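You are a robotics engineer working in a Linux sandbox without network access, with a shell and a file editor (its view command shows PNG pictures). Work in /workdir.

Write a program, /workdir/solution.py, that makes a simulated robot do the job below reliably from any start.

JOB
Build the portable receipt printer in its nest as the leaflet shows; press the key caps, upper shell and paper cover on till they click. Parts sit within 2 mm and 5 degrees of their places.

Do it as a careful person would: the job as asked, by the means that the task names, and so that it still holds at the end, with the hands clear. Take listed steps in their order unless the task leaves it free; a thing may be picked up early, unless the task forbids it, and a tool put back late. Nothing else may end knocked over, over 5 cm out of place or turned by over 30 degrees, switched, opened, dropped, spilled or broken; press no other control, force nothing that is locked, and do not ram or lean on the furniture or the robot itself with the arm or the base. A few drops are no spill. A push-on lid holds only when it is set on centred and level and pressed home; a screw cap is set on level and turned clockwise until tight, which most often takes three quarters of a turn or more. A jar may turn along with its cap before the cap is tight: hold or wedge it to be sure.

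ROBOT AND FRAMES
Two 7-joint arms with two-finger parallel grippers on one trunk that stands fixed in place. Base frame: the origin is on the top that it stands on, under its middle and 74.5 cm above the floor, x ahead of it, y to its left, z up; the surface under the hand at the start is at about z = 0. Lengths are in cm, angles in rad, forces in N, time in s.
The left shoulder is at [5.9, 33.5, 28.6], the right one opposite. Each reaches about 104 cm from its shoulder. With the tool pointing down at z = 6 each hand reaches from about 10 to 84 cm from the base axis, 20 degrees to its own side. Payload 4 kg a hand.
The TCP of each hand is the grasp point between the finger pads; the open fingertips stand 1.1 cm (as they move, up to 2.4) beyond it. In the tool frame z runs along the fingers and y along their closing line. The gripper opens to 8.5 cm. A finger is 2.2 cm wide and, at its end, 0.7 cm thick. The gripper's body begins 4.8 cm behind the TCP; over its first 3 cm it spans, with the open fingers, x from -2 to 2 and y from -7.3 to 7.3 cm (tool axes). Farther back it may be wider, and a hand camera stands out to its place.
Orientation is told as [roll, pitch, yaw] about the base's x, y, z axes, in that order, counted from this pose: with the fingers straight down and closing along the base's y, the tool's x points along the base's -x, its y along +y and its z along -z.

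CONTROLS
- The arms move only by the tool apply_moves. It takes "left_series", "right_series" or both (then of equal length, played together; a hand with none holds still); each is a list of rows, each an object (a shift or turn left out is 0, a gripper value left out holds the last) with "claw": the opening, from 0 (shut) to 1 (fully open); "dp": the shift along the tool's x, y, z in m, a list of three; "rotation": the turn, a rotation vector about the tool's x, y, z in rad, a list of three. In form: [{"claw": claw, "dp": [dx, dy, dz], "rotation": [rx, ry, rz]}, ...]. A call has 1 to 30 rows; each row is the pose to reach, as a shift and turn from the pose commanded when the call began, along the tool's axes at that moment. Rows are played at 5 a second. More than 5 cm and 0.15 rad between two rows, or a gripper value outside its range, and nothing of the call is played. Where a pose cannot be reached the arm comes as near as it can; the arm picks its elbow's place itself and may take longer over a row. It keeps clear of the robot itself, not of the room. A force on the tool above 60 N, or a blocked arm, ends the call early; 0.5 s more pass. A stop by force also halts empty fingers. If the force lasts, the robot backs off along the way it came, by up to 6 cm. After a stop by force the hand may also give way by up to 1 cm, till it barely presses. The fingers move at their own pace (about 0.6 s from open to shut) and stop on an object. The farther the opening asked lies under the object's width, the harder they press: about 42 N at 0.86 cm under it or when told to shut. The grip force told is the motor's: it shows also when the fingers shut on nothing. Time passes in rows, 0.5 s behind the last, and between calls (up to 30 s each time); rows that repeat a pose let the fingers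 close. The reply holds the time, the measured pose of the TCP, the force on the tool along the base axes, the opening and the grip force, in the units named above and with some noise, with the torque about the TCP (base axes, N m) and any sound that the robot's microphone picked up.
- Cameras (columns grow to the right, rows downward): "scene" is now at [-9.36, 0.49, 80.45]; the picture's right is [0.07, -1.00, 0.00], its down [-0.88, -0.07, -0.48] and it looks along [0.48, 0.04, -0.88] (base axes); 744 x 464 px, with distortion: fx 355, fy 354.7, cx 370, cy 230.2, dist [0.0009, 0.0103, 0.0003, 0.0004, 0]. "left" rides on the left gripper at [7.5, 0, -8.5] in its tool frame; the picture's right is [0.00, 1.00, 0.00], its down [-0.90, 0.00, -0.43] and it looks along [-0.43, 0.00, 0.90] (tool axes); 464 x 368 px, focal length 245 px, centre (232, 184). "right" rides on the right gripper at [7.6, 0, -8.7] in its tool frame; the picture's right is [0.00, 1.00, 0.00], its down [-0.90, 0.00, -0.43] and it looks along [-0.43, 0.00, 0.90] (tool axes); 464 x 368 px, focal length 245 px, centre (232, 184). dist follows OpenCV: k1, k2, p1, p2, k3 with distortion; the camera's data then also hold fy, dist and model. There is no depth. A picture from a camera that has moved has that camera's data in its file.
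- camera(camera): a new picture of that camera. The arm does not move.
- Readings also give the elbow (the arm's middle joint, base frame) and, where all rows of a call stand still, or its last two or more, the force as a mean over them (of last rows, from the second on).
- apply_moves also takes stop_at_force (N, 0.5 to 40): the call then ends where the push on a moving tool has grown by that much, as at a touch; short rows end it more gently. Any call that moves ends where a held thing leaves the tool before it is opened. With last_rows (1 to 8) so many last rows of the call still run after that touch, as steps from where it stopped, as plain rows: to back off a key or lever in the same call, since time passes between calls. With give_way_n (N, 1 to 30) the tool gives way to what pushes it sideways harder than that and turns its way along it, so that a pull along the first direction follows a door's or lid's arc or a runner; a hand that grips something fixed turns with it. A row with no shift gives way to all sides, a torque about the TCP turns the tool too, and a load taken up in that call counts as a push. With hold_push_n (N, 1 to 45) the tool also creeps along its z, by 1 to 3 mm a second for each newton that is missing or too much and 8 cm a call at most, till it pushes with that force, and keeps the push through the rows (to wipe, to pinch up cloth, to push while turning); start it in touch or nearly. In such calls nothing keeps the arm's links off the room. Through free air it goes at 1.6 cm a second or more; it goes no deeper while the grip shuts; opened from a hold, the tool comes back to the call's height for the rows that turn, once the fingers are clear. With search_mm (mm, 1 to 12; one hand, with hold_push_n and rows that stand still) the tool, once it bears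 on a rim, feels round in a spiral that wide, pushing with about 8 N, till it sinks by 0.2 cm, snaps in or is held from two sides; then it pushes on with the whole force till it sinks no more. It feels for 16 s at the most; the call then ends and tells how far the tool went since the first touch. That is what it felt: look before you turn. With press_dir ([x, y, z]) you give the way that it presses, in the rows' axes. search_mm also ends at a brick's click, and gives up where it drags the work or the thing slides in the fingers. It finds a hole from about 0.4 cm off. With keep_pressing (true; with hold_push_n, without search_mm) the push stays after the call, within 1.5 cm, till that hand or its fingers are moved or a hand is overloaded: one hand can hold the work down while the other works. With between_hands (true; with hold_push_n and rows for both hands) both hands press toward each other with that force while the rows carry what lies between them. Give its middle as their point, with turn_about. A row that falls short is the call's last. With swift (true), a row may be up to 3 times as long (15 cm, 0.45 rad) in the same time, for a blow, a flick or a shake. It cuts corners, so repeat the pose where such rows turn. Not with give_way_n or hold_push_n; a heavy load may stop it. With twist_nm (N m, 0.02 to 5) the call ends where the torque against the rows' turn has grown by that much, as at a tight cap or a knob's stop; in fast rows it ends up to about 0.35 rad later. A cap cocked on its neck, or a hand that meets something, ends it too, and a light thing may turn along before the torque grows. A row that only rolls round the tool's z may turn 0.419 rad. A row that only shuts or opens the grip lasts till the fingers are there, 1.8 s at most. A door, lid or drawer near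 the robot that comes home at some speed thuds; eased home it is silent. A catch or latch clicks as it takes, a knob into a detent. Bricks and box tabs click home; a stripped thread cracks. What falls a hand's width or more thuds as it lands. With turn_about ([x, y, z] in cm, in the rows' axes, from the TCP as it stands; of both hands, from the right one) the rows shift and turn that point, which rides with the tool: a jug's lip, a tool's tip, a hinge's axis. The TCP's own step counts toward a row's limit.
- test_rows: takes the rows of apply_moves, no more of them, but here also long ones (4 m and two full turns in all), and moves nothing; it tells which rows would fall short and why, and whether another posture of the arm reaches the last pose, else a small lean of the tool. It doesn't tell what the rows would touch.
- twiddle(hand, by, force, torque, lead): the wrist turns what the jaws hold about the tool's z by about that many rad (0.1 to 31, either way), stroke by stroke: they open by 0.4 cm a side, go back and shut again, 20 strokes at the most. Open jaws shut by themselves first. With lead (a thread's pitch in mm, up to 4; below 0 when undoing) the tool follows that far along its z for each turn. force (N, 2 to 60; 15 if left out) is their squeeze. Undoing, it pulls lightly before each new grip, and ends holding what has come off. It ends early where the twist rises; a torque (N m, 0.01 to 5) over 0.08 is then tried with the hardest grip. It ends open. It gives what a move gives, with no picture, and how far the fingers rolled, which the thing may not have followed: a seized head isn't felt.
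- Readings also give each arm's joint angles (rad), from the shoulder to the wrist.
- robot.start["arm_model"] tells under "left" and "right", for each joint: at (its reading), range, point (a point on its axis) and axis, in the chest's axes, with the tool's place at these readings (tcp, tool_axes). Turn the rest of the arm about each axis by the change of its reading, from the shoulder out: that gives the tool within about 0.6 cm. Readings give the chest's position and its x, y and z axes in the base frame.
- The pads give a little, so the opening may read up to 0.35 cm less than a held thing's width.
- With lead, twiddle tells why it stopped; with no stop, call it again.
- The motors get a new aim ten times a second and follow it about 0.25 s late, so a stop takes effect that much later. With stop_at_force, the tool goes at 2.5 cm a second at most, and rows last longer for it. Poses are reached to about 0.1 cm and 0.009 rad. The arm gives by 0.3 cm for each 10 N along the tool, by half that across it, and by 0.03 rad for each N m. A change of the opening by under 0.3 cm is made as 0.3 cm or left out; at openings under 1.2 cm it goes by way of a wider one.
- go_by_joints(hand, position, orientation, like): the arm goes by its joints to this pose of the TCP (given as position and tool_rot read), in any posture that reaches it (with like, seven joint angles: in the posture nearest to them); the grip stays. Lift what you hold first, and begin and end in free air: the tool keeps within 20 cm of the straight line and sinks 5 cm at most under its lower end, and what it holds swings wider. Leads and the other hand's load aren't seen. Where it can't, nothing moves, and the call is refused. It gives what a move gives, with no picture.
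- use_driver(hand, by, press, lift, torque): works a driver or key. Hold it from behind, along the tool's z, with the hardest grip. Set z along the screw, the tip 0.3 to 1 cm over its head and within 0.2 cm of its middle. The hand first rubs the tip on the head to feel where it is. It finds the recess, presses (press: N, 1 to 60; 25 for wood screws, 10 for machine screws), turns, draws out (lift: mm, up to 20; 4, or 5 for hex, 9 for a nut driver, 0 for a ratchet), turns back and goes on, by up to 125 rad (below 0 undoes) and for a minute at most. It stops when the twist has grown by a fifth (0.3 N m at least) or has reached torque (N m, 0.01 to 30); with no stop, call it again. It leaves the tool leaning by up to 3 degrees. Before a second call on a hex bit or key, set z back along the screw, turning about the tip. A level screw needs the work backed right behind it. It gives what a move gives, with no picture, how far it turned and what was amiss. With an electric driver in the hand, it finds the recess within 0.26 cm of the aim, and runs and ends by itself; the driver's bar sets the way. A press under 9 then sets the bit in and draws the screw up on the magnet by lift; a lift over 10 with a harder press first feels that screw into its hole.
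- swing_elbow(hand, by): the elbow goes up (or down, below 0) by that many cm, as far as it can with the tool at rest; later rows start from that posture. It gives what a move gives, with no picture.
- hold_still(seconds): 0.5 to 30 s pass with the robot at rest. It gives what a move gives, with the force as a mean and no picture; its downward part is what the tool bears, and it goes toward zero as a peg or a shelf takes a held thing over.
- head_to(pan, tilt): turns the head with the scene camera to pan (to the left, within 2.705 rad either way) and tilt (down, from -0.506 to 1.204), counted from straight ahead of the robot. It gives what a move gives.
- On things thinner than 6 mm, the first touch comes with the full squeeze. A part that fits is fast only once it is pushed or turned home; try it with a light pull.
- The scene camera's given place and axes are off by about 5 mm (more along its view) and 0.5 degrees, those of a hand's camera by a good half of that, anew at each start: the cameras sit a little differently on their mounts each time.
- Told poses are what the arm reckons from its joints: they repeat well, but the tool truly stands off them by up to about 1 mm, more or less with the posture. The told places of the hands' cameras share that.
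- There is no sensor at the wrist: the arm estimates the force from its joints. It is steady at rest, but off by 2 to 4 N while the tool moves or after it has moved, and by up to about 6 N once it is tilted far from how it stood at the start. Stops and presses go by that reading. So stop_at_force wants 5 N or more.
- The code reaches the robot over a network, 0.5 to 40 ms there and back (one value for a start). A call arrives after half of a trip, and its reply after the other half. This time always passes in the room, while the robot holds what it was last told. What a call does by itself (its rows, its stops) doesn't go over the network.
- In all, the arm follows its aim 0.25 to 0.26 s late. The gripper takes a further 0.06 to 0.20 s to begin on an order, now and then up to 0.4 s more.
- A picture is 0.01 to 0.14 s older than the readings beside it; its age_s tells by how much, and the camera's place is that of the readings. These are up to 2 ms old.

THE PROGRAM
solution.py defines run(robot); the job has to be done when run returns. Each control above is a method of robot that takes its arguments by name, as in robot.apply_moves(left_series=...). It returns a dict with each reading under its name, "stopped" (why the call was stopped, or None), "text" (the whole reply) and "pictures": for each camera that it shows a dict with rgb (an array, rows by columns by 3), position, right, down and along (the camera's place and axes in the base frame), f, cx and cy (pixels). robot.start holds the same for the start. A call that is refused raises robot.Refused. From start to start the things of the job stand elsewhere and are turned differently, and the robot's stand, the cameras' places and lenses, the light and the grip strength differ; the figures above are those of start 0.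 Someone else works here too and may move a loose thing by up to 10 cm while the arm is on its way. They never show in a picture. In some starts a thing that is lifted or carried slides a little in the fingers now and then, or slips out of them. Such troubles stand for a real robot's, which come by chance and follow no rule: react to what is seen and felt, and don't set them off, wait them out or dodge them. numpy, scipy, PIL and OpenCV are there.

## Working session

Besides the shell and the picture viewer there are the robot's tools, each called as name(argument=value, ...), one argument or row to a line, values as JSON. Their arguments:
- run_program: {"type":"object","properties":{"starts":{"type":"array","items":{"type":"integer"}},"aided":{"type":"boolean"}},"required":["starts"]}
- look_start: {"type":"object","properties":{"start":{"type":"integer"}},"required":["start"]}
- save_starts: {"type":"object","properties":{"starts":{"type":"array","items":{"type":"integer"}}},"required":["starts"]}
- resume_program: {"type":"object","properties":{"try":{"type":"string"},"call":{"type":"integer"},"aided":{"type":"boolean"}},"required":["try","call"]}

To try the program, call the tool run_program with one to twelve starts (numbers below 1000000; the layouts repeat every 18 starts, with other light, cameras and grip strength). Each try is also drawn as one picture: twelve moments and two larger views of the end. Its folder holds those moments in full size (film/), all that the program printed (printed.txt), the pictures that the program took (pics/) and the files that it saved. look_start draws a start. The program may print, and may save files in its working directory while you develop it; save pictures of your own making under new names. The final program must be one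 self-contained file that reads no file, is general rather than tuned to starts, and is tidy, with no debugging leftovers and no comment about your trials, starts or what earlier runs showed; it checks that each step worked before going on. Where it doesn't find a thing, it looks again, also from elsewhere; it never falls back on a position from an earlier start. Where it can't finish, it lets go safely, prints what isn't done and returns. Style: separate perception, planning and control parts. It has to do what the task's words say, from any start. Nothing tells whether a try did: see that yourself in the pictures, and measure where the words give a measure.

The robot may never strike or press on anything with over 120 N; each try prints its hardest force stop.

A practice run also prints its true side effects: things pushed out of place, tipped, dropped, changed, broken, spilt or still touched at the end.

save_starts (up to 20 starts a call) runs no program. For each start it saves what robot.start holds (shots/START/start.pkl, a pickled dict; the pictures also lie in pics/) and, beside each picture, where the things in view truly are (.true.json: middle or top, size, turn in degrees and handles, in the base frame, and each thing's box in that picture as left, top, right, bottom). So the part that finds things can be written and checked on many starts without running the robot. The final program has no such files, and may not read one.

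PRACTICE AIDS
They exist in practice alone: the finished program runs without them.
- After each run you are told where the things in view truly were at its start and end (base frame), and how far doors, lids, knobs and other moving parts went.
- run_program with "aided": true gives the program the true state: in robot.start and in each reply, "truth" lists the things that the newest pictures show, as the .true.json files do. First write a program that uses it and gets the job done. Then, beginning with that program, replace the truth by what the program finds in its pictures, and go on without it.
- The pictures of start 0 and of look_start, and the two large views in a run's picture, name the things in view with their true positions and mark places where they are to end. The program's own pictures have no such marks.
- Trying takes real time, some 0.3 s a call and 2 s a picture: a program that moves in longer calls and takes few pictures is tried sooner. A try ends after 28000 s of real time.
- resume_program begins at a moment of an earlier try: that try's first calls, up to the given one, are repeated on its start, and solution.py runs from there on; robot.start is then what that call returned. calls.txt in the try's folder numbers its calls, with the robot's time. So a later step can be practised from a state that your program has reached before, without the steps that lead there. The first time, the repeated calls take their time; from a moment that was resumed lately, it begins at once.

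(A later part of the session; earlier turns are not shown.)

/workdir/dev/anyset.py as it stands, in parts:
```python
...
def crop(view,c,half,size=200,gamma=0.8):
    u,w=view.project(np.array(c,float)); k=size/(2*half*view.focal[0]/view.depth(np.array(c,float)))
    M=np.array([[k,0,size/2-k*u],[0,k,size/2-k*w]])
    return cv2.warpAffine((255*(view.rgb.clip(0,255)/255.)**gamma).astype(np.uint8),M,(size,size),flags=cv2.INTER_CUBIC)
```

run_program(
  starts=[348,349,350,351,352,353,354,355,356,357,358,359],
)

```text
start 348: the program ran to its end; ended at 485 s after 280 calls; force stops 0; side effects: none; picture: runs/044_start348/film.png
truly, at the start (base frame, cm): grey lower shell middle [22.6, 16.5, 1.4], turned -171.0 degrees; blue battery pack middle [35.0, 23.4, 1.0], turned 58.0 degrees; charging jack middle [15.5, 27.9, 0.6], turned 143.0 degrees; yellow-labelled printer module middle [43.8, 33.3, 1.6], turned -131.0 degrees; green control board middle [40.4, 11.5, 1.9], turned -77.0 degrees; display module middle [28.4, -14.0, 0.6], turned -1.0 degrees; white paper roll middle [24.3, -21.5, 1.5], turned 32.0 degrees; green key cap middle [33.6, -32.3, 0.6], turned 31.0 degrees; red key cap middle [38.3, -27.4, 0.6], turned 29.0 degrees; orange upper shell middle [39.9, -12.4, 1.3], turned -103.0 degrees; smoked paper cover middle [48.7, -31.7, 0.6], turned -73.0 degrees; roll cradle middle [31.8, -26.0, 0.6], turned -90.0 degrees; leaflet middle [62.0, 0.7, 13.3], turned -87.0 degrees; black parts bin middle [65.8, -49.0, 3.8], turned -90.0 degrees
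truly, at the end (base frame, cm): grey lower shell middle [31.8, 1.0, 2.2], turned -90.0 degrees; yellow-labelled printer module middle [36.0, 1.0, 2.7], turned 90.0 degrees; green control board middle [29.7, 1.0, 3.6], turned -90.0 degrees; display module middle [30.8, 1.0, 3.9], turned 90.0 degrees; white paper roll middle [36.7, 0.9, 3.0], turned 90.0 degrees; green key cap middle [28.2, 3.2, 4.2], turned 76.0 degrees; red key cap middle [28.2, -1.2, 4.2], turned -38.0 degrees; orange upper shell middle [31.8, 1.0, 3.9], turned -90.0 degrees; smoked paper cover middle [36.4, 1.0, 5.2], turned -90.0 degrees; roll cradle middle [31.8, -26.0, 0.6], turned -90.0 degrees; board rest middle [40.4, 11.5, 0.7], turned -77.0 degrees; black parts bin middle [65.8, -49.0, 3.8], turned -90.0 degrees; yellow parts bin middle [65.8, 53.0, 3.8], turned -90.0 degrees; leaflet middle [62.0, 0.7, 13.3], turned -87.0 degrees

start 349: the program ran to its end; ended at 491 s after 271 calls; force stops 0; side effects: none; picture: runs/044_start349/film.png
truly, at the start (base frame, cm): grey lower shell middle [34.5, 19.7, 1.4], turned -119.0 degrees; blue battery pack middle [52.2, 19.8, 1.0], turned 43.0 degrees; charging jack middle [35.8, -1.0, 0.6], turned -108.0 degrees; yellow-labelled printer module middle [45.9, 30.7, 1.6], turned 142.0 degrees; green control board middle [42.0, 7.1, 1.9], turned -133.0 degrees; display module middle [10.5, 2.7, 0.6], turned -133.0 degrees; white paper roll middle [4.8, 8.5, 1.5], turned 133.0 degrees; green key cap middle [14.4, -12.8, 0.6], turned 156.0 degrees; red key cap middle [30.1, -0.9, 0.6], turned -135.0 degrees; orange upper shell middle [-12.7, -7.4, 1.3], turned 64.0 degrees; smoked paper cover middle [15.8, -5.0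, 0.6], turned -45.0 degrees; leaflet middle [42.0, -16.4, 13.3], turned -136.0 degrees; yellow parts bin middle [84.0, 19.2, 3.8], turned -135.0 degrees
truly, at the end (base frame, cm): grey lower shell middle [23.2, 6.5, 2.2], turned -135.0 degrees; charging jack middle [18.9, 10.7, 1.6], turned 135.0 degrees; yellow-labelled printer module middle [26.3, 3.5, 2.7], turned 45.0 degrees; green control board middle [21.7, 8.0, 3.6], turned -135.0 degrees; display module middle [22.5, 7.2, 3.9], turned -135.0 degrees; white paper roll middle [26.8, 3.0, 2.9], turned 45.0 degrees; green key cap middle [22.2, 10.6, 4.2], turned 178.0 degrees; red key cap middle [19.1, 7.5, 4.2], turned 134.0 degrees; orange upper shell middle [23.2, 6.5, 3.9], turned -135.0 degrees; smoked paper cover middle [26.5, 3.2, 5.2], turned 45.0 degrees; roll cradle middle [4.1, -12.6, 0.6], turned -135.0 degrees

start 350: the program ran to its end; ended at 567 s after 307 calls; force stops 0; side effects: none; picture: runs/044_start350/film.png
truly, at the start (base frame, cm): grey lower shell middle [22.4, 21.9, 1.4], turned 75.0 degrees; blue battery pack middle [36.0, 29.0, 1.0], turned 83.0 degrees; charging jack middle [30.7, 34.6, 0.6], turned 158.0 degrees; yellow-labelled printer module middle [6.8, 21.5, 1.6], turned -78.0 degrees; green control board middle [35.7, 9.5, 1.9], turned -106.0 degrees; display module middle [48.6, -23.6, 0.6], turned 12.0 degrees; white paper roll middle [30.4, -33.1, 1.5], turned 44.0 degrees; green key cap middle [2.9, -21.8, 0.6], turned -63.0 degrees; red key cap middle [29.1, -6.0, 0.6], turned -177.0 degrees; orange upper shell middle [21.6, -15.2, 1.3], turned 82.0 degrees; smoked paper cover middle [0.9, -14.2, 0.6], turned -112.0 degrees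; leaflet middle [51.7, 1.2, 13.3], turned -88.0 degrees; yellow parts bin middle [55.8, 53.0, 3.8], turned -90.0 degrees; black parts bin middle [55.8, -49.0, 3.8], turned -90.0 degrees; roll cradle middle [21.8, -26.0, 0.6], turned -90.0 degrees
truly, at the end (base frame, cm): grey lower shell middle [21.8, 1.0, 2.2], turned -90.0 degrees; yellow-labelled printer module middle [26.0, 1.1, 2.7], turned 90.0 degrees; green control board middle [19.8, 1.0, 3.6], turned -90.0 degrees; display module middle [20.9, 1.0, 3.9], turned 90.0 degrees; white paper roll middle [26.7, 1.0, 2.9], turned 90.0 degrees; green key cap middle [18.3, 3.2, 4.2], turned -39.0 degrees; red key cap middle [18.3, -1.2, 4.2], turned -176.0 degrees; orange upper shell middle [21.8, 1.0, 3.9], turned -90.0 degrees; smoked paper cover middle [26.5, 1.0, 5.2], turned -90.0 degrees; yellow parts bin middle [55.8, 53.0, 3.8], turned -90.0 degrees; board rest middle [35.7, 9.5, 0.7], turned -106.0 degrees

start 351: the program ran to its end; ended at 523 s after 300 calls; force stops 0; side effects: none; picture: runs/044_start351/film.png
truly, at the start (base frame, cm): grey lower shell middle [28.1, 24.6, 1.4], turned -84.0 degrees; blue battery pack middle [21.8, 44.0, 1.0], turned 172.0 degrees; charging jack middle [16.3, 19.4, 0.6], turned -54.0 degrees; yellow-labelled printer module middle [26.2, 36.1, 1.6], turned 172.0 degrees; green control board middle [45.2, 29.8, 1.9], turned -105.0 degrees; display module middle [26.3, -19.0, 0.6], turned -125.0 degrees; white paper roll middle [15.2, 5.4, 1.5], turned 121.0 degrees; green key cap middle [23.6, -9.0, 0.6], turned 145.0 degrees; red key cap middle [24.9, 2.2, 0.6], turned 64.0 degrees; orange upper shell middle [38.8, -4.1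, 1.3], turned 112.0 degrees; smoked paper cover middle [45.9, -20.4, 0.6], turned -128.0 degrees; board rest middle [45.2, 29.8, 0.7], turned -105.0 degrees; roll cradle middle [31.8, -16.0, 0.6], turned -90.0 degrees; leaflet middle [61.2, 12.1, 13.3], turned -89.0 degrees; yellow parts bin middle [65.8, 63.0, 3.8], turned -90.0 degrees
truly, at the end (base frame, cm): grey lower shell middle [31.8, 11.0, 2.2], turned -90.0 degrees; yellow-labelled printer module middle [36.0, 10.9, 2.7], turned 90.0 degrees; green control board middle [29.7, 10.9, 3.6], turned -90.0 degrees; display module middle [30.8, 10.9, 3.9], turned -90.0 degrees; white paper roll middle [36.7, 11.0, 2.9], turned 90.0 degrees; green key cap middle [28.2, 13.1, 4.2], turned 167.0 degrees; red key cap middle [28.2, 8.7, 4.2], turned 62.0 degrees; orange upper shell middle [31.8, 11.0, 3.9], turned -90.0 degrees; smoked paper cover middle [36.4, 11.0, 5.2], turned -90.0 degrees; board rest middle [45.2, 29.8, 0.7], turned -105.0 degrees; yellow parts bin middle [65.8, 63.0, 3.8], turned -90.0 degrees

start 352: the program ran to its end; ended at 496 s after 275 calls; force stops 0; side effects: none; picture: runs/044_start352/film.png
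truly, at the start (base frame, cm): grey lower shell middle [12.8, 2.7, 1.4], turned 174.0 degrees; blue battery pack middle [3.5, 21.3, 1.0], turned -139.0 degrees; charging jack middle [32.5, 18.3, 0.6], turned 32.0 degrees; yellow-labelled printer module middle [37.6, 36.0, 1.6], turned 179.0 degrees; green control board middle [45.3, 15.8, 1.9], turned -123.0 degrees; display module middle [29.2, -32.1, 0.6], turned 142.0 degrees; white paper roll middle [33.0, -12.8, 1.5], turned -156.0 degrees; green key cap middle [44.3, -18.5, 0.6], turned 137.0 degrees; red key cap middle [44.4, -36.9, 0.6], turned 116.0 degrees; orange upper shell middle [17.9, -17.1, 1.3], turned -8.0 degrees; smoked paper cover middle [44.9, 5.4, 0.6], turned -23.0 degrees; board rest middle [45.3, 15.8, 0.7], turned -123.0 degrees; roll cradle middle [31.8, -26.0, 0.6], turned -90.0 degrees; leaflet middle [63.2, -1.3, 13.3], turned -91.0 degrees
truly, at the end (base frame, cm): grey lower shell middle [31.8, 1.0, 2.2], turned -90.0 degrees; yellow-labelled printer module middle [36.0, 0.9, 2.7], turned 89.0 degrees; green control board middle [29.7, 1.0, 3.6], turned -90.0 degrees; display module middle [30.8, 1.0, 3.9], turned 90.0 degrees; white paper roll middle [36.7, 1.0, 2.9], turned -91.0 degrees; green key cap middle [28.2, 3.2, 4.2], turned -177.0 degrees; red key cap middle [28.2, -1.2, 4.2], turned -176.0 degrees; orange upper shell middle [31.8, 1.0, 3.9], turned -90.0 degrees; smoked paper cover middle [36.5, 1.0, 5.2], turned -90.0 degrees; board rest middle [45.3, 15.8, 0.7], turned -122.0 degrees; yellow parts bin middle [65.8, 53.0, 3.8], turned -90.0 degrees

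start 353: the program ran to its end; ended at 496 s after 287 calls; force stops 0; side effects: none; picture: runs/044_start353/film.png
truly, at the start (base frame, cm): grey lower shell middle [24.1, 32.0, 1.4], turned -88.0 degrees; blue battery pack middle [12.0, 18.0, 1.0], turned 13.0 degrees; charging jack middle [47.2, 5.7, 0.6], turned 121.0 degrees; yellow-labelled printer module middle [38.1, 32.5, 1.6], turned -123.0 degrees; green control board middle [46.4, 19.2, 1.9], turned -119.0 degrees; display module middle [52.0, -13.7, 0.6], turned -53.0 degrees; white paper roll middle [28.6, 26.0, 1.5], turned 1.0 degrees; green key cap middle [25.4, -24.0, 0.6], turned 91.0 degrees; red key cap middle [14.9, -0.6, 0.6], turned -10.0 degrees; orange upper shell middle [30.7, -3.2, 1.3], turned -92.0 degrees; smoked paper cover middle [43.3, -27.3, 0.6], turned -41.0 degrees; roll cradle middle [31.8, -16.0, 0.6], turned -90.0 degrees; leaflet middle [63.4, 11.1, 13.3], turned -90.0 degrees; board rest middle [46.4, 19.2, 0.7], turned -119.0 degrees; black parts bin middle [65.8, -39.0, 3.8], turned -90.0 degrees
truly, at the end (base frame, cm): grey lower shell middle [31.8, 11.0, 2.2], turned -90.0 degrees; yellow-labelled printer module middle [36.0, 11.0, 2.7], turned 90.0 degrees; display module middle [30.8, 11.0, 3.9], turned -90.0 degrees; white paper roll middle [36.7, 11.1, 2.9], turned 90.0 degrees; red key cap middle [28.2, 8.8, 4.2], turned 102.0 degrees; orange upper shell middle [31.8, 11.0, 3.9], turned -90.0 degrees; smoked paper cover middle [36.4, 11.0, 5.2], turned 90.0 degrees; roll cradle middle [31.8, -16.0, 0.6], turned -90.0 degrees; black parts bin middle [65.8, -39.0, 3.8], turned -90.0 degrees

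start 354: the program ran to its end; ended at 506 s after 278 calls; force stops 0; side effects: none; picture: runs/044_start354/film.png
truly, at the start (base frame, cm): grey lower shell middle [29.0, 33.4, 1.4], turned 0.0 degrees; blue battery pack middle [13.4, 8.6, 1.0], turned 111.0 degrees; charging jack middle [53.5, 33.0, 0.6], turned 65.0 degrees; yellow-labelled printer module middle [41.7, 25.6, 1.6], turned -18.0 degrees; green control board middle [41.6, 10.2, 1.9], turned -58.0 degrees; display module middle [32.4, 8.7, 0.6], turned 3.0 degrees; white paper roll middle [48.7, 6.2, 1.5], turned 128.0 degrees; green key cap middle [14.9, 1.8, 0.6], turned 132.0 degrees; red key cap middle [43.1, -10.2, 0.6], turned -2.0 degrees; orange upper shell middle [30.1, -14.6, 1.3], turned -90.0 degrees; smoked paper cover middle [43.8, -28.1, 0.6], turned -1.0 degrees; leaflet middle [62.9, -0.6, 13.3], turned -88.0 degrees; roll cradle middle [31.8, -26.0, 0.6], turned -90.0 degrees; yellow parts bin middle [65.8, 53.0, 3.8], turned -90.0 degrees
truly, at the end (base frame, cm): grey lower shell middle [31.7, 1.0, 2.2], turned -90.0 degrees; yellow-labelled printer module middle [36.0, 0.9, 2.7], turned 90.0 degrees; green control board middle [29.7, 1.0, 3.6], turned -90.0 degrees; display module middle [30.8, 1.0, 3.9], turned -90.0 degrees; white paper roll middle [36.7, 0.9, 2.9], turned 90.0 degrees; green key cap middle [28.2, 3.2, 4.2], turned 63.0 degrees; red key cap middle [28.2, -1.2, 4.2], turned -111.0 degrees; orange upper shell middle [31.7, 1.0, 3.9], turned -90.0 degrees; smoked paper cover middle [36.4, 1.0, 5.2], turned 90.0 degrees; roll cradle middle [31.8, -26.0, 0.6], turned -90.0 degrees; board rest middle [41.6, 10.2, 0.7], turned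 -58.0 degrees; black parts bin middle [65.8, -49.0, 3.8], turned -90.0 degrees; yellow parts bin middle [65.8, 53.0, 3.8], turned -90.0 degrees; leaflet middle [62.9, -0.6, 13.3], turned -88.0 degrees

start 355: the program ran to its end; ended at 586 s after 334 calls; force stops 0; side effects: none; picture: runs/044_start355/film.png
truly, at the start (base frame, cm): grey lower shell middle [28.6, 20.1, 1.4], turned -115.0 degrees; blue battery pack middle [9.9, 17.9, 1.0], turned 65.0 degrees; charging jack middle [46.9, 4.1, 0.6], turned 100.0 degrees; yellow-labelled printer module middle [53.6, 35.2, 1.6], turned 168.0 degrees; green control board middle [46.2, 21.8, 1.9], turned -93.0 degrees; display module middle [47.8, -27.0, 0.6], turned 173.0 degrees; white paper roll middle [38.4, -35.1, 1.5], turned 171.0 degrees; green key cap middle [41.1, 8.0, 0.6], turned 108.0 degrees; red key cap middle [14.4, -6.8, 0.6], turned -140.0 degrees; orange upper shell middle [31.2, -10.6, 1.3], turned 88.0 degrees; smoked paper cover middle [12.5, 1.1, 0.6], turned 4.0 degrees; leaflet middle [61.3, 1.9, 13.3], turned -91.0 degrees; roll cradle middle [31.8, -26.0, 0.6], turned -90.0 degrees; board rest middle [46.2, 21.8, 0.7], turned -93.0 degrees
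truly, at the end (base frame, cm): grey lower shell middle [31.8, 1.0, 2.2], turned -90.0 degrees; charging jack middle [25.7, 1.0, 1.6], turned -180.0 degrees; yellow-labelled printer module middle [36.0, 1.0, 2.7], turned 90.0 degrees; green control board middle [29.7, 1.0, 3.6], turned -90.0 degrees; display module middle [30.9, 1.0, 3.9], turned -90.0 degrees; white paper roll middle [36.7, 1.0, 3.0], turned -90.0 degrees; green key cap middle [28.2, 3.2, 4.2], turned 155.0 degrees; red key cap middle [28.2, -1.2, 4.2], turned 174.0 degrees; orange upper shell middle [31.8, 1.0, 3.9], turned -90.0 degrees; smoked paper cover middle [36.4, 1.1, 5.2], turned -90.0 degrees; roll cradle middle [31.8, -26.0, 0.6], turned -90.0 degrees; yellow parts bin middle [65.8, 53.0, 3.8], turned -90.0 degrees; board rest middle [46.2, 21.8, 0.7], turned -93.0 degrees; black parts bin middle [65.8, -49.0, 3.8], turned -90.0 degrees; leaflet middle [61.3, 1.9, 13.3], turned -91.0 degrees

start 356: the program ran to its end; ended at 485 s after 285 calls; force stops 0; side effects: none; picture: runs/044_start356/film.png
truly, at the start (base frame, cm): grey lower shell middle [23.7, 15.5, 1.4], turned -96.0 degrees; blue battery pack middle [33.1, 40.0, 1.0], turned 87.0 degrees; charging jack middle [25.9, 24.0, 0.6], turned 132.0 degrees; yellow-labelled printer module middle [46.3, 28.0, 1.6], turned 171.0 degrees; green control board middle [44.3, 10.3, 1.9], turned -83.0 degrees; display module middle [39.7, -21.6, 0.6], turned -116.0 degrees; white paper roll middle [34.8, 0.6, 2.3], turned 16.0 degrees; green key cap middle [24.8, -15.3, 0.6], turned 152.0 degrees; red key cap middle [46.7, 0.5, 0.6], turned -43.0 degrees; orange upper shell middle [39.7, -9.7, 1.3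], turned -88.0 degrees; smoked paper cover middle [18.7, -29.9, 0.6], turned -118.0 degrees; leaflet middle [61.8, -2.5, 13.3], turned -93.0 degrees; roll cradle middle [31.8, -26.0, 0.6], turned -90.0 degrees; yellow parts bin middle [65.8, 53.0, 3.8], turned -90.0 degrees
truly, at the end (base frame, cm): grey lower shell middle [31.8, 1.0, 2.2], turned -90.0 degrees; yellow-labelled printer module middle [35.9, 1.0, 2.7], turned 90.0 degrees; green control board middle [29.6, 1.1, 3.6], turned -90.0 degrees; display module middle [30.7, 1.0, 3.9], turned -90.0 degrees; white paper roll middle [36.6, 1.0, 2.9], turned 90.0 degrees; green key cap middle [28.1, 3.3, 4.2], turned 174.0 degrees; red key cap middle [28.1, -1.1, 4.2], turned -133.0 degrees; orange upper shell middle [31.8, 1.0, 3.9], turned -90.0 degrees; smoked paper cover middle [36.4, 1.0, 5.2], turned -90.0 degrees; board rest middle [44.3, 10.3, 0.7], turned -83.0 degrees; yellow parts bin middle [65.8, 53.0, 3.8], turned -90.0 degrees; leaflet middle [61.8, -2.5, 13.3], turned -93.0 degrees

start 357: the program ran to its end; ended at 473 s after 261 calls; force stops 0; side effects: none; picture: runs/044_start357/film.png
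truly, at the start (base frame, cm): grey lower shell middle [21.2, 14.3, 1.4], turned -85.0 degrees; blue battery pack middle [34.9, 16.2, 1.0], turned 137.0 degrees; charging jack middle [21.5, 24.6, 0.6], turned -168.0 degrees; yellow-labelled printer module middle [36.8, 25.9, 1.6], turned -148.0 degrees; green control board middle [47.5, 15.3, 1.9], turned -82.0 degrees; display module middle [47.7, 7.2, 0.6], turned 179.0 degrees; white paper roll middle [17.5, 2.2, 1.5], turned -26.0 degrees; green key cap middle [21.8, -28.6, 0.6], turned 96.0 degrees; red key cap middle [15.0, -16.8, 0.6], turned -3.0 degrees; orange upper shell middle [41.7, -10.4, 1.3], turned 96.0 degrees; smoked paper cover middle [46.8, -22.7, 0.6], turned 177.0 degrees; roll cradle middle [31.8, -26.0, 0.6], turned -90.0 degrees; leaflet middle [63.5, 7.7, 13.3], turned -90.0 degrees; yellow parts bin middle [65.8, 53.0, 3.8], turned -90.0 degrees; black parts bin middle [65.8, -49.0, 3.8], turned -90.0 degrees
truly, at the end (base frame, cm): grey lower shell middle [31.8, 1.0, 2.2], turned -90.0 degrees; yellow-labelled printer module middle [36.1, 1.1, 2.7], turned 90.0 degrees; green control board middle [29.7, 1.0, 3.6], turned -90.0 degrees; display module middle [30.8, 1.0, 3.9], turned 91.0 degrees; white paper roll middle [36.8, 1.1, 3.0], turned -90.0 degrees; green key cap middle [28.2, 3.2, 4.2], turned 121.0 degrees; red key cap middle [28.2, -1.2, 4.2], turned 110.0 degrees; orange upper shell middle [31.8, 1.0, 3.9], turned -90.0 degrees; smoked paper cover middle [36.5, 1.0, 5.2], turned -90.0 degrees; board rest middle [47.5, 15.3, 0.7], turned -82.0 degrees; leaflet middle [63.5, 7.7, 13.3], turned -90.0 degrees; yellow parts bin middle [65.8, 53.0, 3.8], turned -90.0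 degrees

start 358: the program ran to its end; ended at 495 s after 288 calls; force stops 0; side effects: none; picture: runs/044_start358/film.png
truly, at the start (base frame, cm): grey lower shell middle [17.9, 4.6, 1.4], turned 5.0 degrees; blue battery pack middle [38.7, 3.3, 1.0], turned -113.0 degrees; charging jack middle [25.6, 13.5, 0.6], turned -122.0 degrees; yellow-labelled printer module middle [13.0, 22.3, 1.6], turned 115.0 degrees; green control board middle [38.8, 15.4, 1.9], turned -78.0 degrees; display module middle [15.8, -13.8, 0.6], turned -96.0 degrees; white paper roll middle [18.5, -10.5, 1.5], turned -88.0 degrees; green key cap middle [41.7, -34.8, 0.6], turned 127.0 degrees; red key cap middle [28.0, -17.0, 0.6], turned 92.0 degrees; orange upper shell middle [40.7, -23.2, 1.3], turned -177.0 degrees; smoked paper cover middle [25.7, -25.4, 0.6], turned 45.0 degrees; leaflet middle [62.1, -10.2, 13.3], turned -91.0 degrees; roll cradle middle [31.8, -36.0, 0.6], turned -90.0 degrees
truly, at the end (base frame, cm): grey lower shell middle [31.9, -9.0, 2.2], turned -90.0 degrees; yellow-labelled printer module middle [36.0, -9.0, 2.7], turned 90.0 degrees; green control board middle [29.8, -9.1, 3.6], turned -90.0 degrees; display module middle [30.8, -9.1, 3.9], turned -90.0 degrees; white paper roll middle [36.7, -9.0, 2.9], turned -90.0 degrees; green key cap middle [28.3, -6.8, 4.2], turned 173.0 degrees; red key cap middle [28.2, -11.2, 4.2], turned 94.0 degrees; orange upper shell middle [31.9, -9.0, 3.9], turned -90.0 degrees; smoked paper cover middle [36.5, -9.0, 5.2], turned 90.0 degrees; board rest middle [38.8, 15.4, 0.7], turned -78.0 degrees; yellow parts bin middle [65.8, 43.0, 3.8], turned -90.0 degrees

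start 359: the program ran to its end; ended at 545 s after 316 calls; force stops 0; side effects: none; picture: runs/044_start359/film.png
truly, at the start (base frame, cm): grey lower shell middle [27.2, 24.6, 1.4], turned -87.0 degrees; blue battery pack middle [24.4, 40.6, 1.0], turned -83.0 degrees; charging jack middle [46.1, 10.9, 0.6], turned 137.0 degrees; yellow-labelled printer module middle [12.8, 2.7, 1.6], turned 179.0 degrees; green control board middle [43.9, 25.2, 1.9], turned -95.0 degrees; display module middle [41.0, -34.4, 0.6], turned 5.0 degrees; white paper roll middle [27.2, -30.4, 1.5], turned 102.0 degrees; green key cap middle [25.8, -21.4, 0.6], turned 60.0 degrees; red key cap middle [43.8, 4.8, 0.6], turned 116.0 degrees; orange upper shell middle [23.4, -6.8, 1.3], turned 93.0 degrees; smoked paper cover middle [43.9, -21.0, 0.6], turned 25.0 degrees; leaflet middle [62.7, 6.0, 13.3], turned -90.0 degrees; board rest middle [43.9, 25.2, 0.7], turned -95.0 degrees; roll cradle middle [31.8, -21.0, 0.6], turned -90.0 degrees
truly, at the end (base frame, cm): grey lower shell middle [31.8, 6.0, 2.2], turned -90.0 degrees; yellow-labelled printer module middle [36.0, 6.0, 2.7], turned 89.0 degrees; green control board middle [29.7, 6.0, 3.6], turned -90.0 degrees; display module middle [30.8, 5.9, 3.9], turned 90.0 degrees; white paper roll middle [36.7, 6.0, 2.9], turned 89.0 degrees; green key cap middle [28.2, 8.2, 4.2], turned 104.0 degrees; red key cap middle [28.2, 3.8, 4.2], turned 146.0 degrees; orange upper shell middle [31.8, 6.0, 3.9], turned -90.0 degrees; smoked paper cover middle [36.5, 6.0, 5.2], turned 90.0 degrees; board rest middle [43.9, 25.2, 0.7], turned -95.0 degrees; yellow parts bin middle [65.8, 58.0, 3.8], turned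 -90.0 degrees; leaflet middle [62.7, 6.0, 13.3], turned -90.0 degrees
```

```bash
cd /workdir; cmp solution.py /tmp/final_044.py && echo same; wc -l solution.py; for d in runs/044_*; do echo "== $d"; cat $d/printed.txt | head -20; done
```

```text
same
2303 solution.py
== runs/044_start348
== runs/044_start349
== runs/044_start350
== runs/044_start351
== runs/044_start352
== runs/044_start353
== runs/044_start354
== runs/044_start355
== runs/044_start356
== runs/044_start357
== runs/044_start358
== runs/044_start359
```

View /workdir/runs/044_start353/film.png

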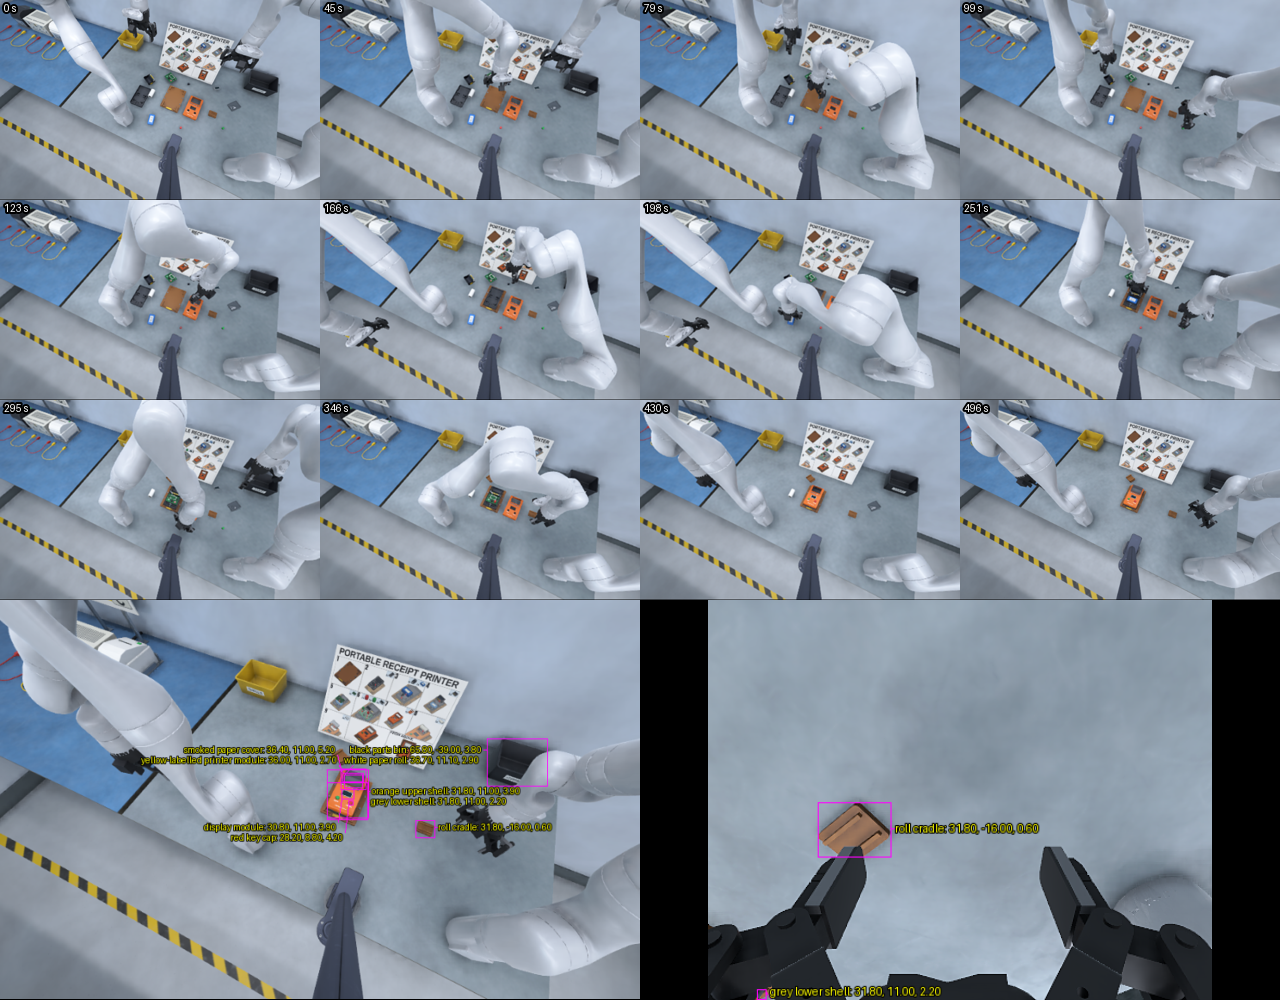

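```bash
cd /workdir; ls runs/044_start353 runs/044_start353/film; ls runs/044_start353/pics | tail -20; tail -30 runs/044_start353/calls.txt | cut -c1-160
```

```text
runs/044_start353:
calls.txt
film
film.png
pics
printed.txt
solution.py

runs/044_start353/film:
00_0s.png
01_45s.png
02_79s.png
03_99s.png
04_123s.png
05_166s.png
06_198s.png
07_251s.png
08_295s.png
09_346s.png
10_430s.png
11_496s.png
276_left.json
276_left.png
279_left.json
279_left.png
286_right.json
286_right.png
289_right.json
289_right.png
291_right.json
291_right.png
301_right.json
301_right.png
304_right.json
304_right.png
307_right.json
307_right.png
309_right.json
309_right.png
321_right.json
321_right.png
258 445.8 s apply_moves
259 447.6 s apply_moves
260 449.3 s apply_moves
261 449.6 s test_rows
262 452.8 s apply_moves
263 455.3 s apply_moves
264 458.8 s apply_moves
265 460.7 s apply_moves
266 460.7 s camera
267 462.1 s test_rows
268 463.1 s apply_moves
269 463.1 s camera
270 464.6 s test_rows
271 468.7 s apply_moves
272 468.7 s camera
273 471.3 s apply_moves
274 471.3 s camera
275 472.9 s apply_moves
276 474.0 s apply_moves
277 475.7 s apply_moves
278 475.9 s test_rows
279 480.2 s apply_moves
280 482.7 s apply_moves
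281 484.6 s apply_moves
282 489.6 s apply_moves
283 490.3 s apply_moves
284 492.2 s apply_moves
285 492.3 s camera
286 493.1 s test_rows
287 495.6 s apply_moves
```

```bash
cd /workdir; python3 -c "
from PIL import Image
ims=[Image.open('runs/044_start353/pics/%s_right.png'%n).convert('RGB') for n in ('289','291','307','309','321')]
f=Image.open('runs/044_start353/film/11_496s.png').convert('RGB'); print(f.size)
w,h=f.size
c=f.crop((int(w*.44),int(h*.36),int(w*.66),int(h*.62))).resize((464,368),Image.LANCZOS)
ims.append(c)
o=Image.new('RGB',(464*3,368*2))
for i,m in enumerate(ims): o.paste(m,((i%3)*464,(i//3)*368))
o.save('/tmp/v353.png')
"
```

```text
(640, 400)
```

View /tmp/v353.png

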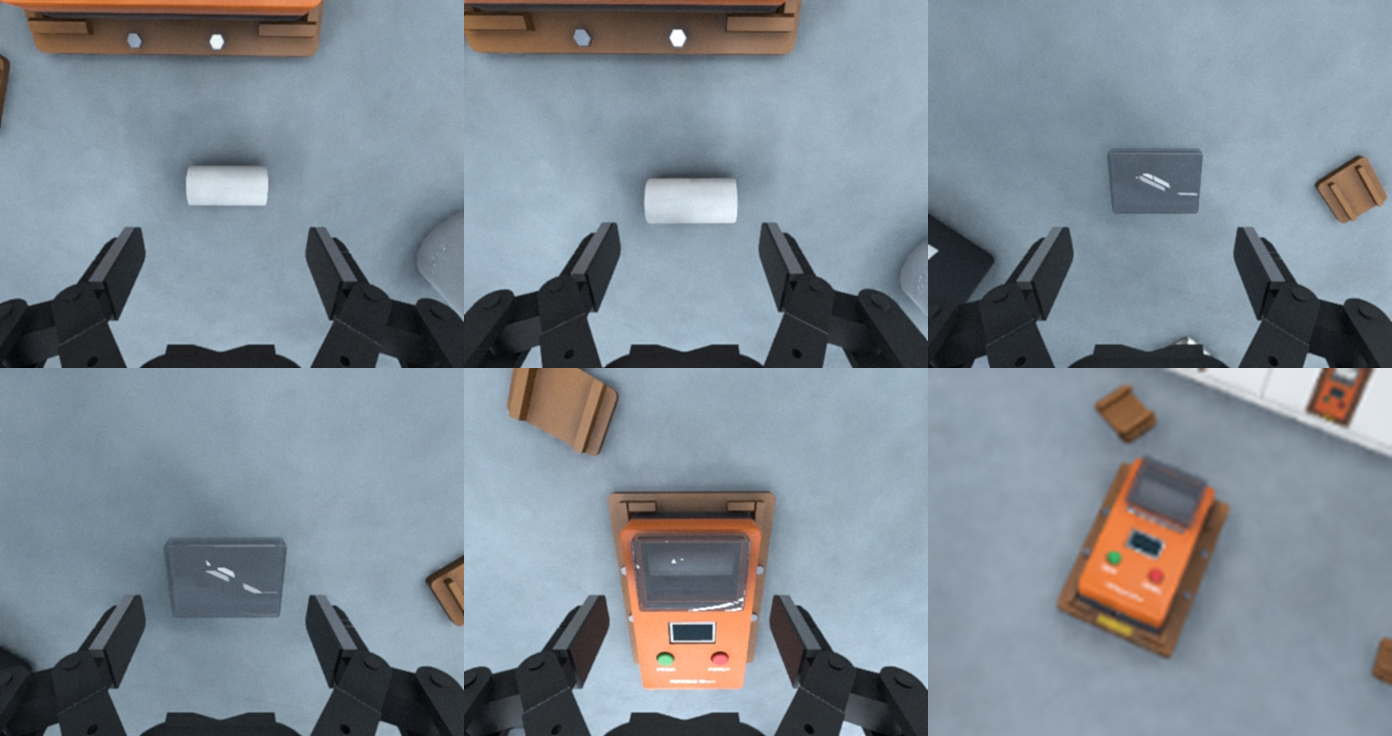

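```bash
cd /workdir; wc -l src/*; ls dev; cat src/b_model.py
```

```text
    86 src/a_head.py
   201 src/b_model.py
   618 src/c_see.py
   520 src/d_plan.py
   218 src/e_control.py
   660 src/f_job.py
  2303 total
anyset.py
ba.py
bal.py
base.py
bundle.pkl
bundle.py
cal17.pkl
cfg.py
cmp.py
crops.py
data.py
flat.py
kin.py
kin0.py
layouts.pkl
lib.py
mk.sh
mot0.py
names.py
p_cmp.py
p_drop.py
p_probe.py
p_track.py
picfile.py
pics.py
rect.py
rep.py
sheet.py
show.sh
slips.py
state_313.pkl
stats_spot.py
sum.sh
t8.py
tail.py
test_any.py
test_far.py
test_far.sh
test_near.py
test_near.sh
test_plan.py
tomo.py
track.py
truthviews.py
why.py
zoom.py

# ======================================================================== models of the things

# Colours are given as multiples of the bench top's colour in the same picture.
BENCH = (1.0, 1.0, 1.0)
BROWN = (1.07, 0.72, 0.48)
YELLOW = (1.58, 1.3, 0.46)
STEEL = (1.35, 1.3, 1.3)
WHITE = (1.58, 1.5, 1.45)
PAPER = (1.45, 1.38, 1.3)
GREY = (0.56, 0.55, 0.58)
BLACK = (0.34, 0.34, 0.36)
CHARCOAL = (0.44, 0.43, 0.46)
SHADE = (0.46, 0.39, 0.36)
ORANGE = (1.56, 0.8, 0.42)
BLUE = (0.52, 0.86, 1.27)
PCB = (0.46, 0.78, 0.52)
GREEN = (0.56, 1.14, 0.66)
RED = (1.42, 0.55, 0.52)
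GLASS = (0.3, 0.38, 0.42)
SMOKE = (0.62, 0.63, 0.66)

# A solid is a box, or a cylinder along one of its axes. Its edges are traced in pictures if `traced`.
Solid = namedtuple("Solid", "centre half colour axis fillet traced")
# A grip: its place on the part, the fingertips' height, the closing line's direction and the width held. Seating the
# part with it has a `risk`, infinite where the fingers have no room; the part is let go `release` above its seat.
Grip = namedtuple("Grip", "x y tip direction width risk release")
NO_ROOM = np.inf
# Where a part goes: on which host, at which pose there, and how far above that it first meets its guides. It is
# pushed on in the grip till it `clicks`, or afterwards at the point `press`.
Seat = namedtuple("Seat", "host pose lead clicks press", defaults=(False, None))


def box(x, y, hx, hy, z0, z1, colour, fillet=0.0, traced=True, axis=-1):
    return Solid((x, y, (z0 + z1) / 2), (hx, hy, (z1 - z0) / 2), colour, axis, fillet, traced)


def post(x, y, r, z0, z1, colour, traced=True):
    return box(x, y, r, r, z0, z1, colour, traced=traced, axis=2)


def mirrored(solids, axes=(0,)):
    for axis in axes:
        flip = np.where(np.arange(3) == axis, -1, 1)
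        solids = solids + [s._replace(centre=tuple(flip * s.centre)) for s in solids]
    return solids


def tray(x, y, hx, hy, wall, z0, z1, colour, traced=True):
    return ([box(x + s * (hx - wall / 2), y, wall / 2, hy, z0, z1, colour, traced=traced) for s in (-1, 1)]
            + [box(x, y + s * (hy - wall / 2), hx, wall / 2, z0, z1, colour, traced=traced) for s in (-1, 1)])


class Shape:
    """A thing made of solids, in a frame whose origin lies under its middle."""

    def __init__(self, solids, fold=1, grips=(), seat=None, rests=(0.0,), lean=0.0, clear=False, sheens=(0.0,), marked=False):
        self.solids, self.grips, self.seat = solids, grips, seat
        self.fold = fold        # how many turns about z look alike; 0 for a round thing
        self.rests = rests      # the heights at which it may lie
        self.lean = lean        # how far it leans about its x axis as it stands
        self.clear = clear
        self.sheens = sheens    # how much white light its surface may mirror
        self.marked = marked    # its last solid is a dark mark on one face, and all that tells its top from its bottom
        self.centres = np.array([s.centre for s in solids], float)
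        self.halves = np.array([s.half for s in solids], float)
        self.colours = np.array([s.colour for s in solids], float)
        self.round = np.array([[s.axis >= 0 and k != s.axis for k in range(3)] for s in solids])
        low, high = (self.centres - self.halves).min(0), (self.centres + self.halves).max(0)
        self.middle, self.half, self.top = (low + high) / 2, (high - low) / 2, high[2]
        self.corners = self.middle + CORNERS * self.half
        self.radius = float(np.hypot(*self.half[:2]))
        self.hides_in_hand = self.radius < 4 or clear       # it shows too few edges between the fingers to be measured
        self.turns = [pose_at(yaw=2 * PI * k / (fold or 16)) for k in range(fold or 16)]
        # The sides that it may come to lie on after a fall; only small things topple.
        count = 1 if self.radius > 2.5 else (2, 5, 3)[fold]
        self.lies = [pose_at(roll=roll) for roll in (0, PI / 2, PI, -PI / 2)][:count] + [pose_at(pitch=-PI / 2)][:count // 5]

    def lying(self, x, y, yaw, z=None):
        return pose_at(x, y, self.rests[0] if z is None else z, yaw, roll=self.lean)

    def bottom(self, pose):
        return placed(pose, self.corners)[:, 2].min()


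def across(width, tip, direction, risk=0.0, slides=(0.0,), x=0.0, y=0.0, release=0.0):
    """Grips across a part, set off sideways by each of the slides."""
    return [Grip(x - s * np.sin(direction), y + s * np.cos(direction), tip, direction, width, risk, release) for s in slides]


def key_cap(colour, x):
    return Shape([post(0, 0, 0.64, 0, 1.18, colour), post(0, 0, 0.17, 0, 0.01, SHADE, traced=False)], fold=0, marked=True,
                 grips=across(1.3, 0.45, 0) + across(1.3, 0.3, 0, NO_ROOM, slides=(0.6, -0.6)),
                 seat=Seat("board", pose_at(x, -1.5, 0.57), 0.55, clicks=True))


def parts_bin(colour):
    return Shape([box(0, 0, 8.0, 5.75, 0, 0.4, tuple(0.7 * c for c in colour), traced=False)]
                 + tray(0, 0, 8.5, 6.25, 0.6, 0, 7.5, colour), fold=2)


SHAPES = {
    "leaflet": Shape(
        [box(0, 14.85, 21, 14.85, 0, 0.3, PAPER), box(0, 27.6, 18.5, 0.9, 0.3, 0.31, (0.8, 0.72, 0.7), traced=False)]
        + [box(x, y, 2.2, 2.2, 0.3, 0.31, (1.0, 0.8, 0.7), traced=False)
           for x, y in [*product((-15, -5, 5, 15), (21, 12.8)), (-15, 4), (-2.5, 4.8), (12.5, 4.6)]], lean=1.1),
    "yellow bin": parts_bin((1.35, 1.0, 0.25)),
    "black bin": parts_bin((0.36, 0.34, 0.36)),
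    "nest": Shape(
        [box(0, 0, 6.24, 8.83, 0, 0.81, BROWN, fillet=0.12), box(0, -8.19, 1.81, 0.41, 0.81, 0.82, YELLOW)]
        + mirrored([box(4.98, 6.7, 0.27, 1.6, 0.8, 1.7, BROWN, traced=False), box(3.6, 8.1, 1.0, 0.27, 0.8, 1.7, BROWN, traced=False),
                    box(4.6, 6.7, 0.12, 1.6, 0.8, 1.4, BROWN, traced=False), box(3.6, 7.7, 1.0, 0.12, 0.8, 1.4, BROWN, traced=False),
                    post(5.5, 2.5, 0.38, 0.8, 1.13, STEEL)], (0, 1))),
    "upper shell": Shape(
        [box(0, 0, 4.4, 7.5, 0, 1.95, ORANGE, fillet=0.08), box(0, -1.0, 1.79, 1.08, 1.95, 1.96, SHADE),
         box(0, 4.64, 3.02, 2.11, 1.95, 1.96, SHADE, traced=False), box(0, 1.7, 3.1, 0.21, 1.95, 2.14, BENCH)]
        + mirrored([post(2.2, -3.6, 0.71, 1.95, 1.96, SHADE)]) + tray(0, 4.64, 3.24, 2.33, 0.22, 1.95, 2.58, ORANGE),
        grips=across(6.48, 1.88, 0, y=3.5) + across(4.66, 2.05, PI / 2, 3.0, y=4.64),
        seat=Seat("lower shell", pose_at(z=1.8), 1.7, press=(0, 0.75, 1.95))),
    "lower shell": Shape(
        [box(0, 0, 4.3, 7.4, 0, 0.24, GREY, traced=False)] + tray(0, 0, 4.39, 7.49, 0.25, 0, 1.79, GREY)
        + mirrored([post(3.0, -4.65, 0.3, 0.24, 2.28, GREY), post(3.0, 0.45, 0.3, 0.24, 2.28, GREY),
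                    box(2.55, -4.23, 0.95, 0.11, 0.24, 1.04, GREY), box(2.55, -0.17, 0.95, 0.11, 0.24, 1.04, GREY),
                    box(3.55, -0.75, 0.11, 0.66, 0.24, 1.04, GREY), box(3.55, -3.65, 0.11, 0.66, 0.24, 1.04, GREY),
                    box(2.51, 1.17, 1.11, 0.13, 0.24, 1.9, GREY), box(3.92, 4.3, 0.24, 1.2, 0.24, 1.3, GREY, traced=False),
                    box(0.86, -5.97, 0.11, 1.27, 0.24, 0.73, GREY)])
        + [box(0, -4.79, 0.94, 0.11, 0.24, 0.68, GREY), box(0, -7.25, 0.4, 0.02, 0.42, 1.22, BENCH, axis=1, traced=False)],
        grips=(across(0.24, 1.12, 0, x=4.28, y=-2.1) + across(0.24, 1.12, 0, x=-4.28, y=-2.1)
               + across(0.24, 0.7, PI / 2, y=7.38)),
        seat=Seat("nest", pose_at(z=0.8), 1.0)),
    "board": Shape(
        [box(0, 0, 3.8, 3.0, 0, 0.15, PCB), post(0, -1.6, 0.68, 0.15, 1.06, BLACK), post(2.2, -1.5, 0.72, 0.15, 0.18, RED)]
        + tray(0, 1.1, 1.99, 1.26, 0.19, 0.15, 0.62, PAPER)
        + mirrored([box(2.85, 0.86, 0.46, 0.46, 0.15, 0.23, BLACK), box(2.2, -1.5, 0.4, 0.4, 0.15, 0.49, STEEL),
                    post(2.2, -1.5, 0.16, 0.49, 1.05, BENCH, traced=False)]),
        rests=(1.4, 0.0), sheens=(0.0, 0.33),
        grips=across(7.6, -0.35, 0, slides=(0, 1.2, -1.2)) + across(3.94, 0.33, 0, y=1.1) + across(6.0, -0.35, PI / 2, NO_ROOM),
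        seat=Seat("lower shell", pose_at(0, -2.1, 2.25), 0.6)),
    "battery": Shape(
        [box(0, 0, 3.32, 1.82, 0, 1.88, BLUE, fillet=0.5), box(0, 0, 2.02, 1.02, 1.88, 1.89, WHITE)], fold=2,
        grips=across(3.7, 1.15, PI / 2, slides=(0, 0.4, -0.4)) + across(6.7, 0.8, 0, NO_ROOM),
        seat=Seat("lower shell", pose_at(0, -2.18, 0.24), 0.85)),
    "roll": Shape(
        [box(0, 0, 2.85, 1.5, 0, 3.0, WHITE, axis=0)], fold=2, rests=(0.0, 0.8),
        grips=across(5.7, 2.3, 0, release=1.55) + across(3.0, 1.0, PI / 2, 6.0, slides=(0, 1.2, -1.2), release=2.85),
        seat=Seat("upper shell", pose_at(0, 4.92, -1.2), 3.85)),
    "printer module": Shape(
        [box(0, 0, 3.05, 2.6, 0, 0.9, (0.24, 0.24, 0.27), traced=False), box(0, -2.6, 3.05, 0.1, 0, 2.6, BLACK),
         box(0, 2.05, 3.05, 0.7, 0, 2.9, BLACK, traced=False), box(0, 2.48, 2.77, 0.26, 2.95, 3.12, STEEL),
         box(0, 2.48, 2.0, 0.26, 3.12, 3.13, YELLOW), box(0, 1.97, 2.62, 0.17, 2.9, 2.95, GREY, traced=False)]
        + mirrored([box(3.19, 0.03, 0.11, 2.73, 0, 3.05, CHARCOAL), box(2.99, 1.97, 0.13, 0.7, 2.95, 3.09, STEEL),
                    box(3.4, 0, 0.15, 2.4, 0.8, 2.3, BLACK, traced=False)]),
        grips=across(7.1, 2.35, 0, slides=(0.6, 0)) + across(5.5, 1.75, PI / 2, 6.0),
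        seat=Seat("lower shell", pose_at(0, 4.24, 0.24, PI), 1.75)),
    "cradle": Shape([box(0, 0, 2.5, 2.0, 0, 0.58, BROWN)] + mirrored([box(0, 1.0, 2.0, 0.2, 0.6, 1.1, BROWN, traced=False)], (1,)),
                    fold=2),
    "cover": Shape(
        [box(0, 0, 3.51, 2.61, 0, 1.17, SMOKE, fillet=0.06)], fold=2, clear=True,
        grips=across(7.0, 0.4, 0) + across(5.2, 0.4, PI / 2, slides=(0, 1, -1)),
        seat=Seat("upper shell", pose_at(0, 4.64, 1.95), 0.7, clicks=True)),
    "red cap": key_cap(RED, 2.2),
    "green cap": key_cap(GREEN, -2.2),
    "display": Shape(
        [box(0, 0, 1.7, 1.0, 0, 1.23, STEEL), box(0, 0, 1.52, 0.82, 1.23, 1.24, GLASS)], fold=2, sheens=(0.0, 0.3, 1.7), marked=True,
        grips=across(3.4, 0.6, 0) + across(2.0, 0.3, PI / 2, NO_ROOM, slides=(0, 0.8, -0.8)),
        seat=Seat("board", pose_at(0, 1.1, 0.16), 0.55)),
    "jack": Shape(
        [box(-0.17, 0, 0.94, 0.64, 0, 1.09, CHARCOAL, fillet=0.06), box(-0.7, 0, 0.12, 0.67, 0.3, 1.12, STEEL),
         box(0.18, 0, 0.22, 0.12, 1.09, 1.15, STEEL), box(0.94, 0, 0.17, 0.42, 0.14, 0.98, STEEL, axis=0, traced=False)],
        sheens=(0.0, 0.3, 1.7),
        grips=(across(1.3, 0.55, PI / 2, x=-0.45) + across(2.2, 0.3, 0, NO_ROOM)
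               + across(1.3, 0.3, PI / 2, NO_ROOM, slides=(-0.3, -1.0, 1.2))),
        seat=Seat("lower shell", pose_at(0, -6.02, 0.24, -PI / 2), 0.55)),
    "board rest": Shape([box(0, 0, 3.0, 2.2, 0, 1.4, BROWN, traced=False)], fold=2),
}
# The wall, and the ground at and behind it, in a level frame at the leaflet's lower edge.
WALL = Shape([box(0, 69.5, 300, 50, -75, 200, BENCH)])
BACKGROUND = Shape([box(0, 44, 70, 30, 0, 0.1, BENCH)])
TALL = ("leaflet", "yellow bin", "black bin")
STEPS = ("lower shell", "jack", "battery", "printer module", "board", "red cap", "green cap", "display",
         "upper shell", "roll", "cover")

FULL_OPENING = 8.5


def fingertip(opening):
    """How far the fingertips stand beyond the TCP."""
    return float(np.interp(opening, [0, 2.1, 4.3, 5.5, 6.8, 7.6, 8.5], [2.39, 2.4, 2.21, 2.01, 1.72, 1.46, 1.1]))


def hand_boxes(opening, whole=True):
    """Centres and half sizes of boxes round the fingers and, for the whole hand, its body and cameras; in the tool frame."""
    w, t = opening / 2, fingertip(opening)
    finger = [(-1.1, 1.1, w, w + 0.72, t - 3.8, t), (-1.1, 1.1, w + 0.7, w + 1.28, t - 3.8, t - 0.55),
              (-1.9, 1.9, w - 0.1, w + 3.1, t - 6.0, t - 3.6), (-2.0, 2.0, 0.0, 6.4 + 0.22 * w, -9.2, -4.8)]
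    spans = finger + [(a, b, -d, -c, e, f) for a, b, c, d, e, f in finger]
    if whole:
        spans += [(-5.8, 3.8, -2.2, 2.2, -12.2, -8.2), (3.8, 10.5, -2.3, 2.3, -13.0, -8.0), (3.8, 8.8, -4.6, 4.6, -17.6, -13.2)]
    spans = np.array(spans).reshape(-1, 3, 2)
    return spans.mean(2), (spans[..., 1] - spans[..., 0]) / 2
```

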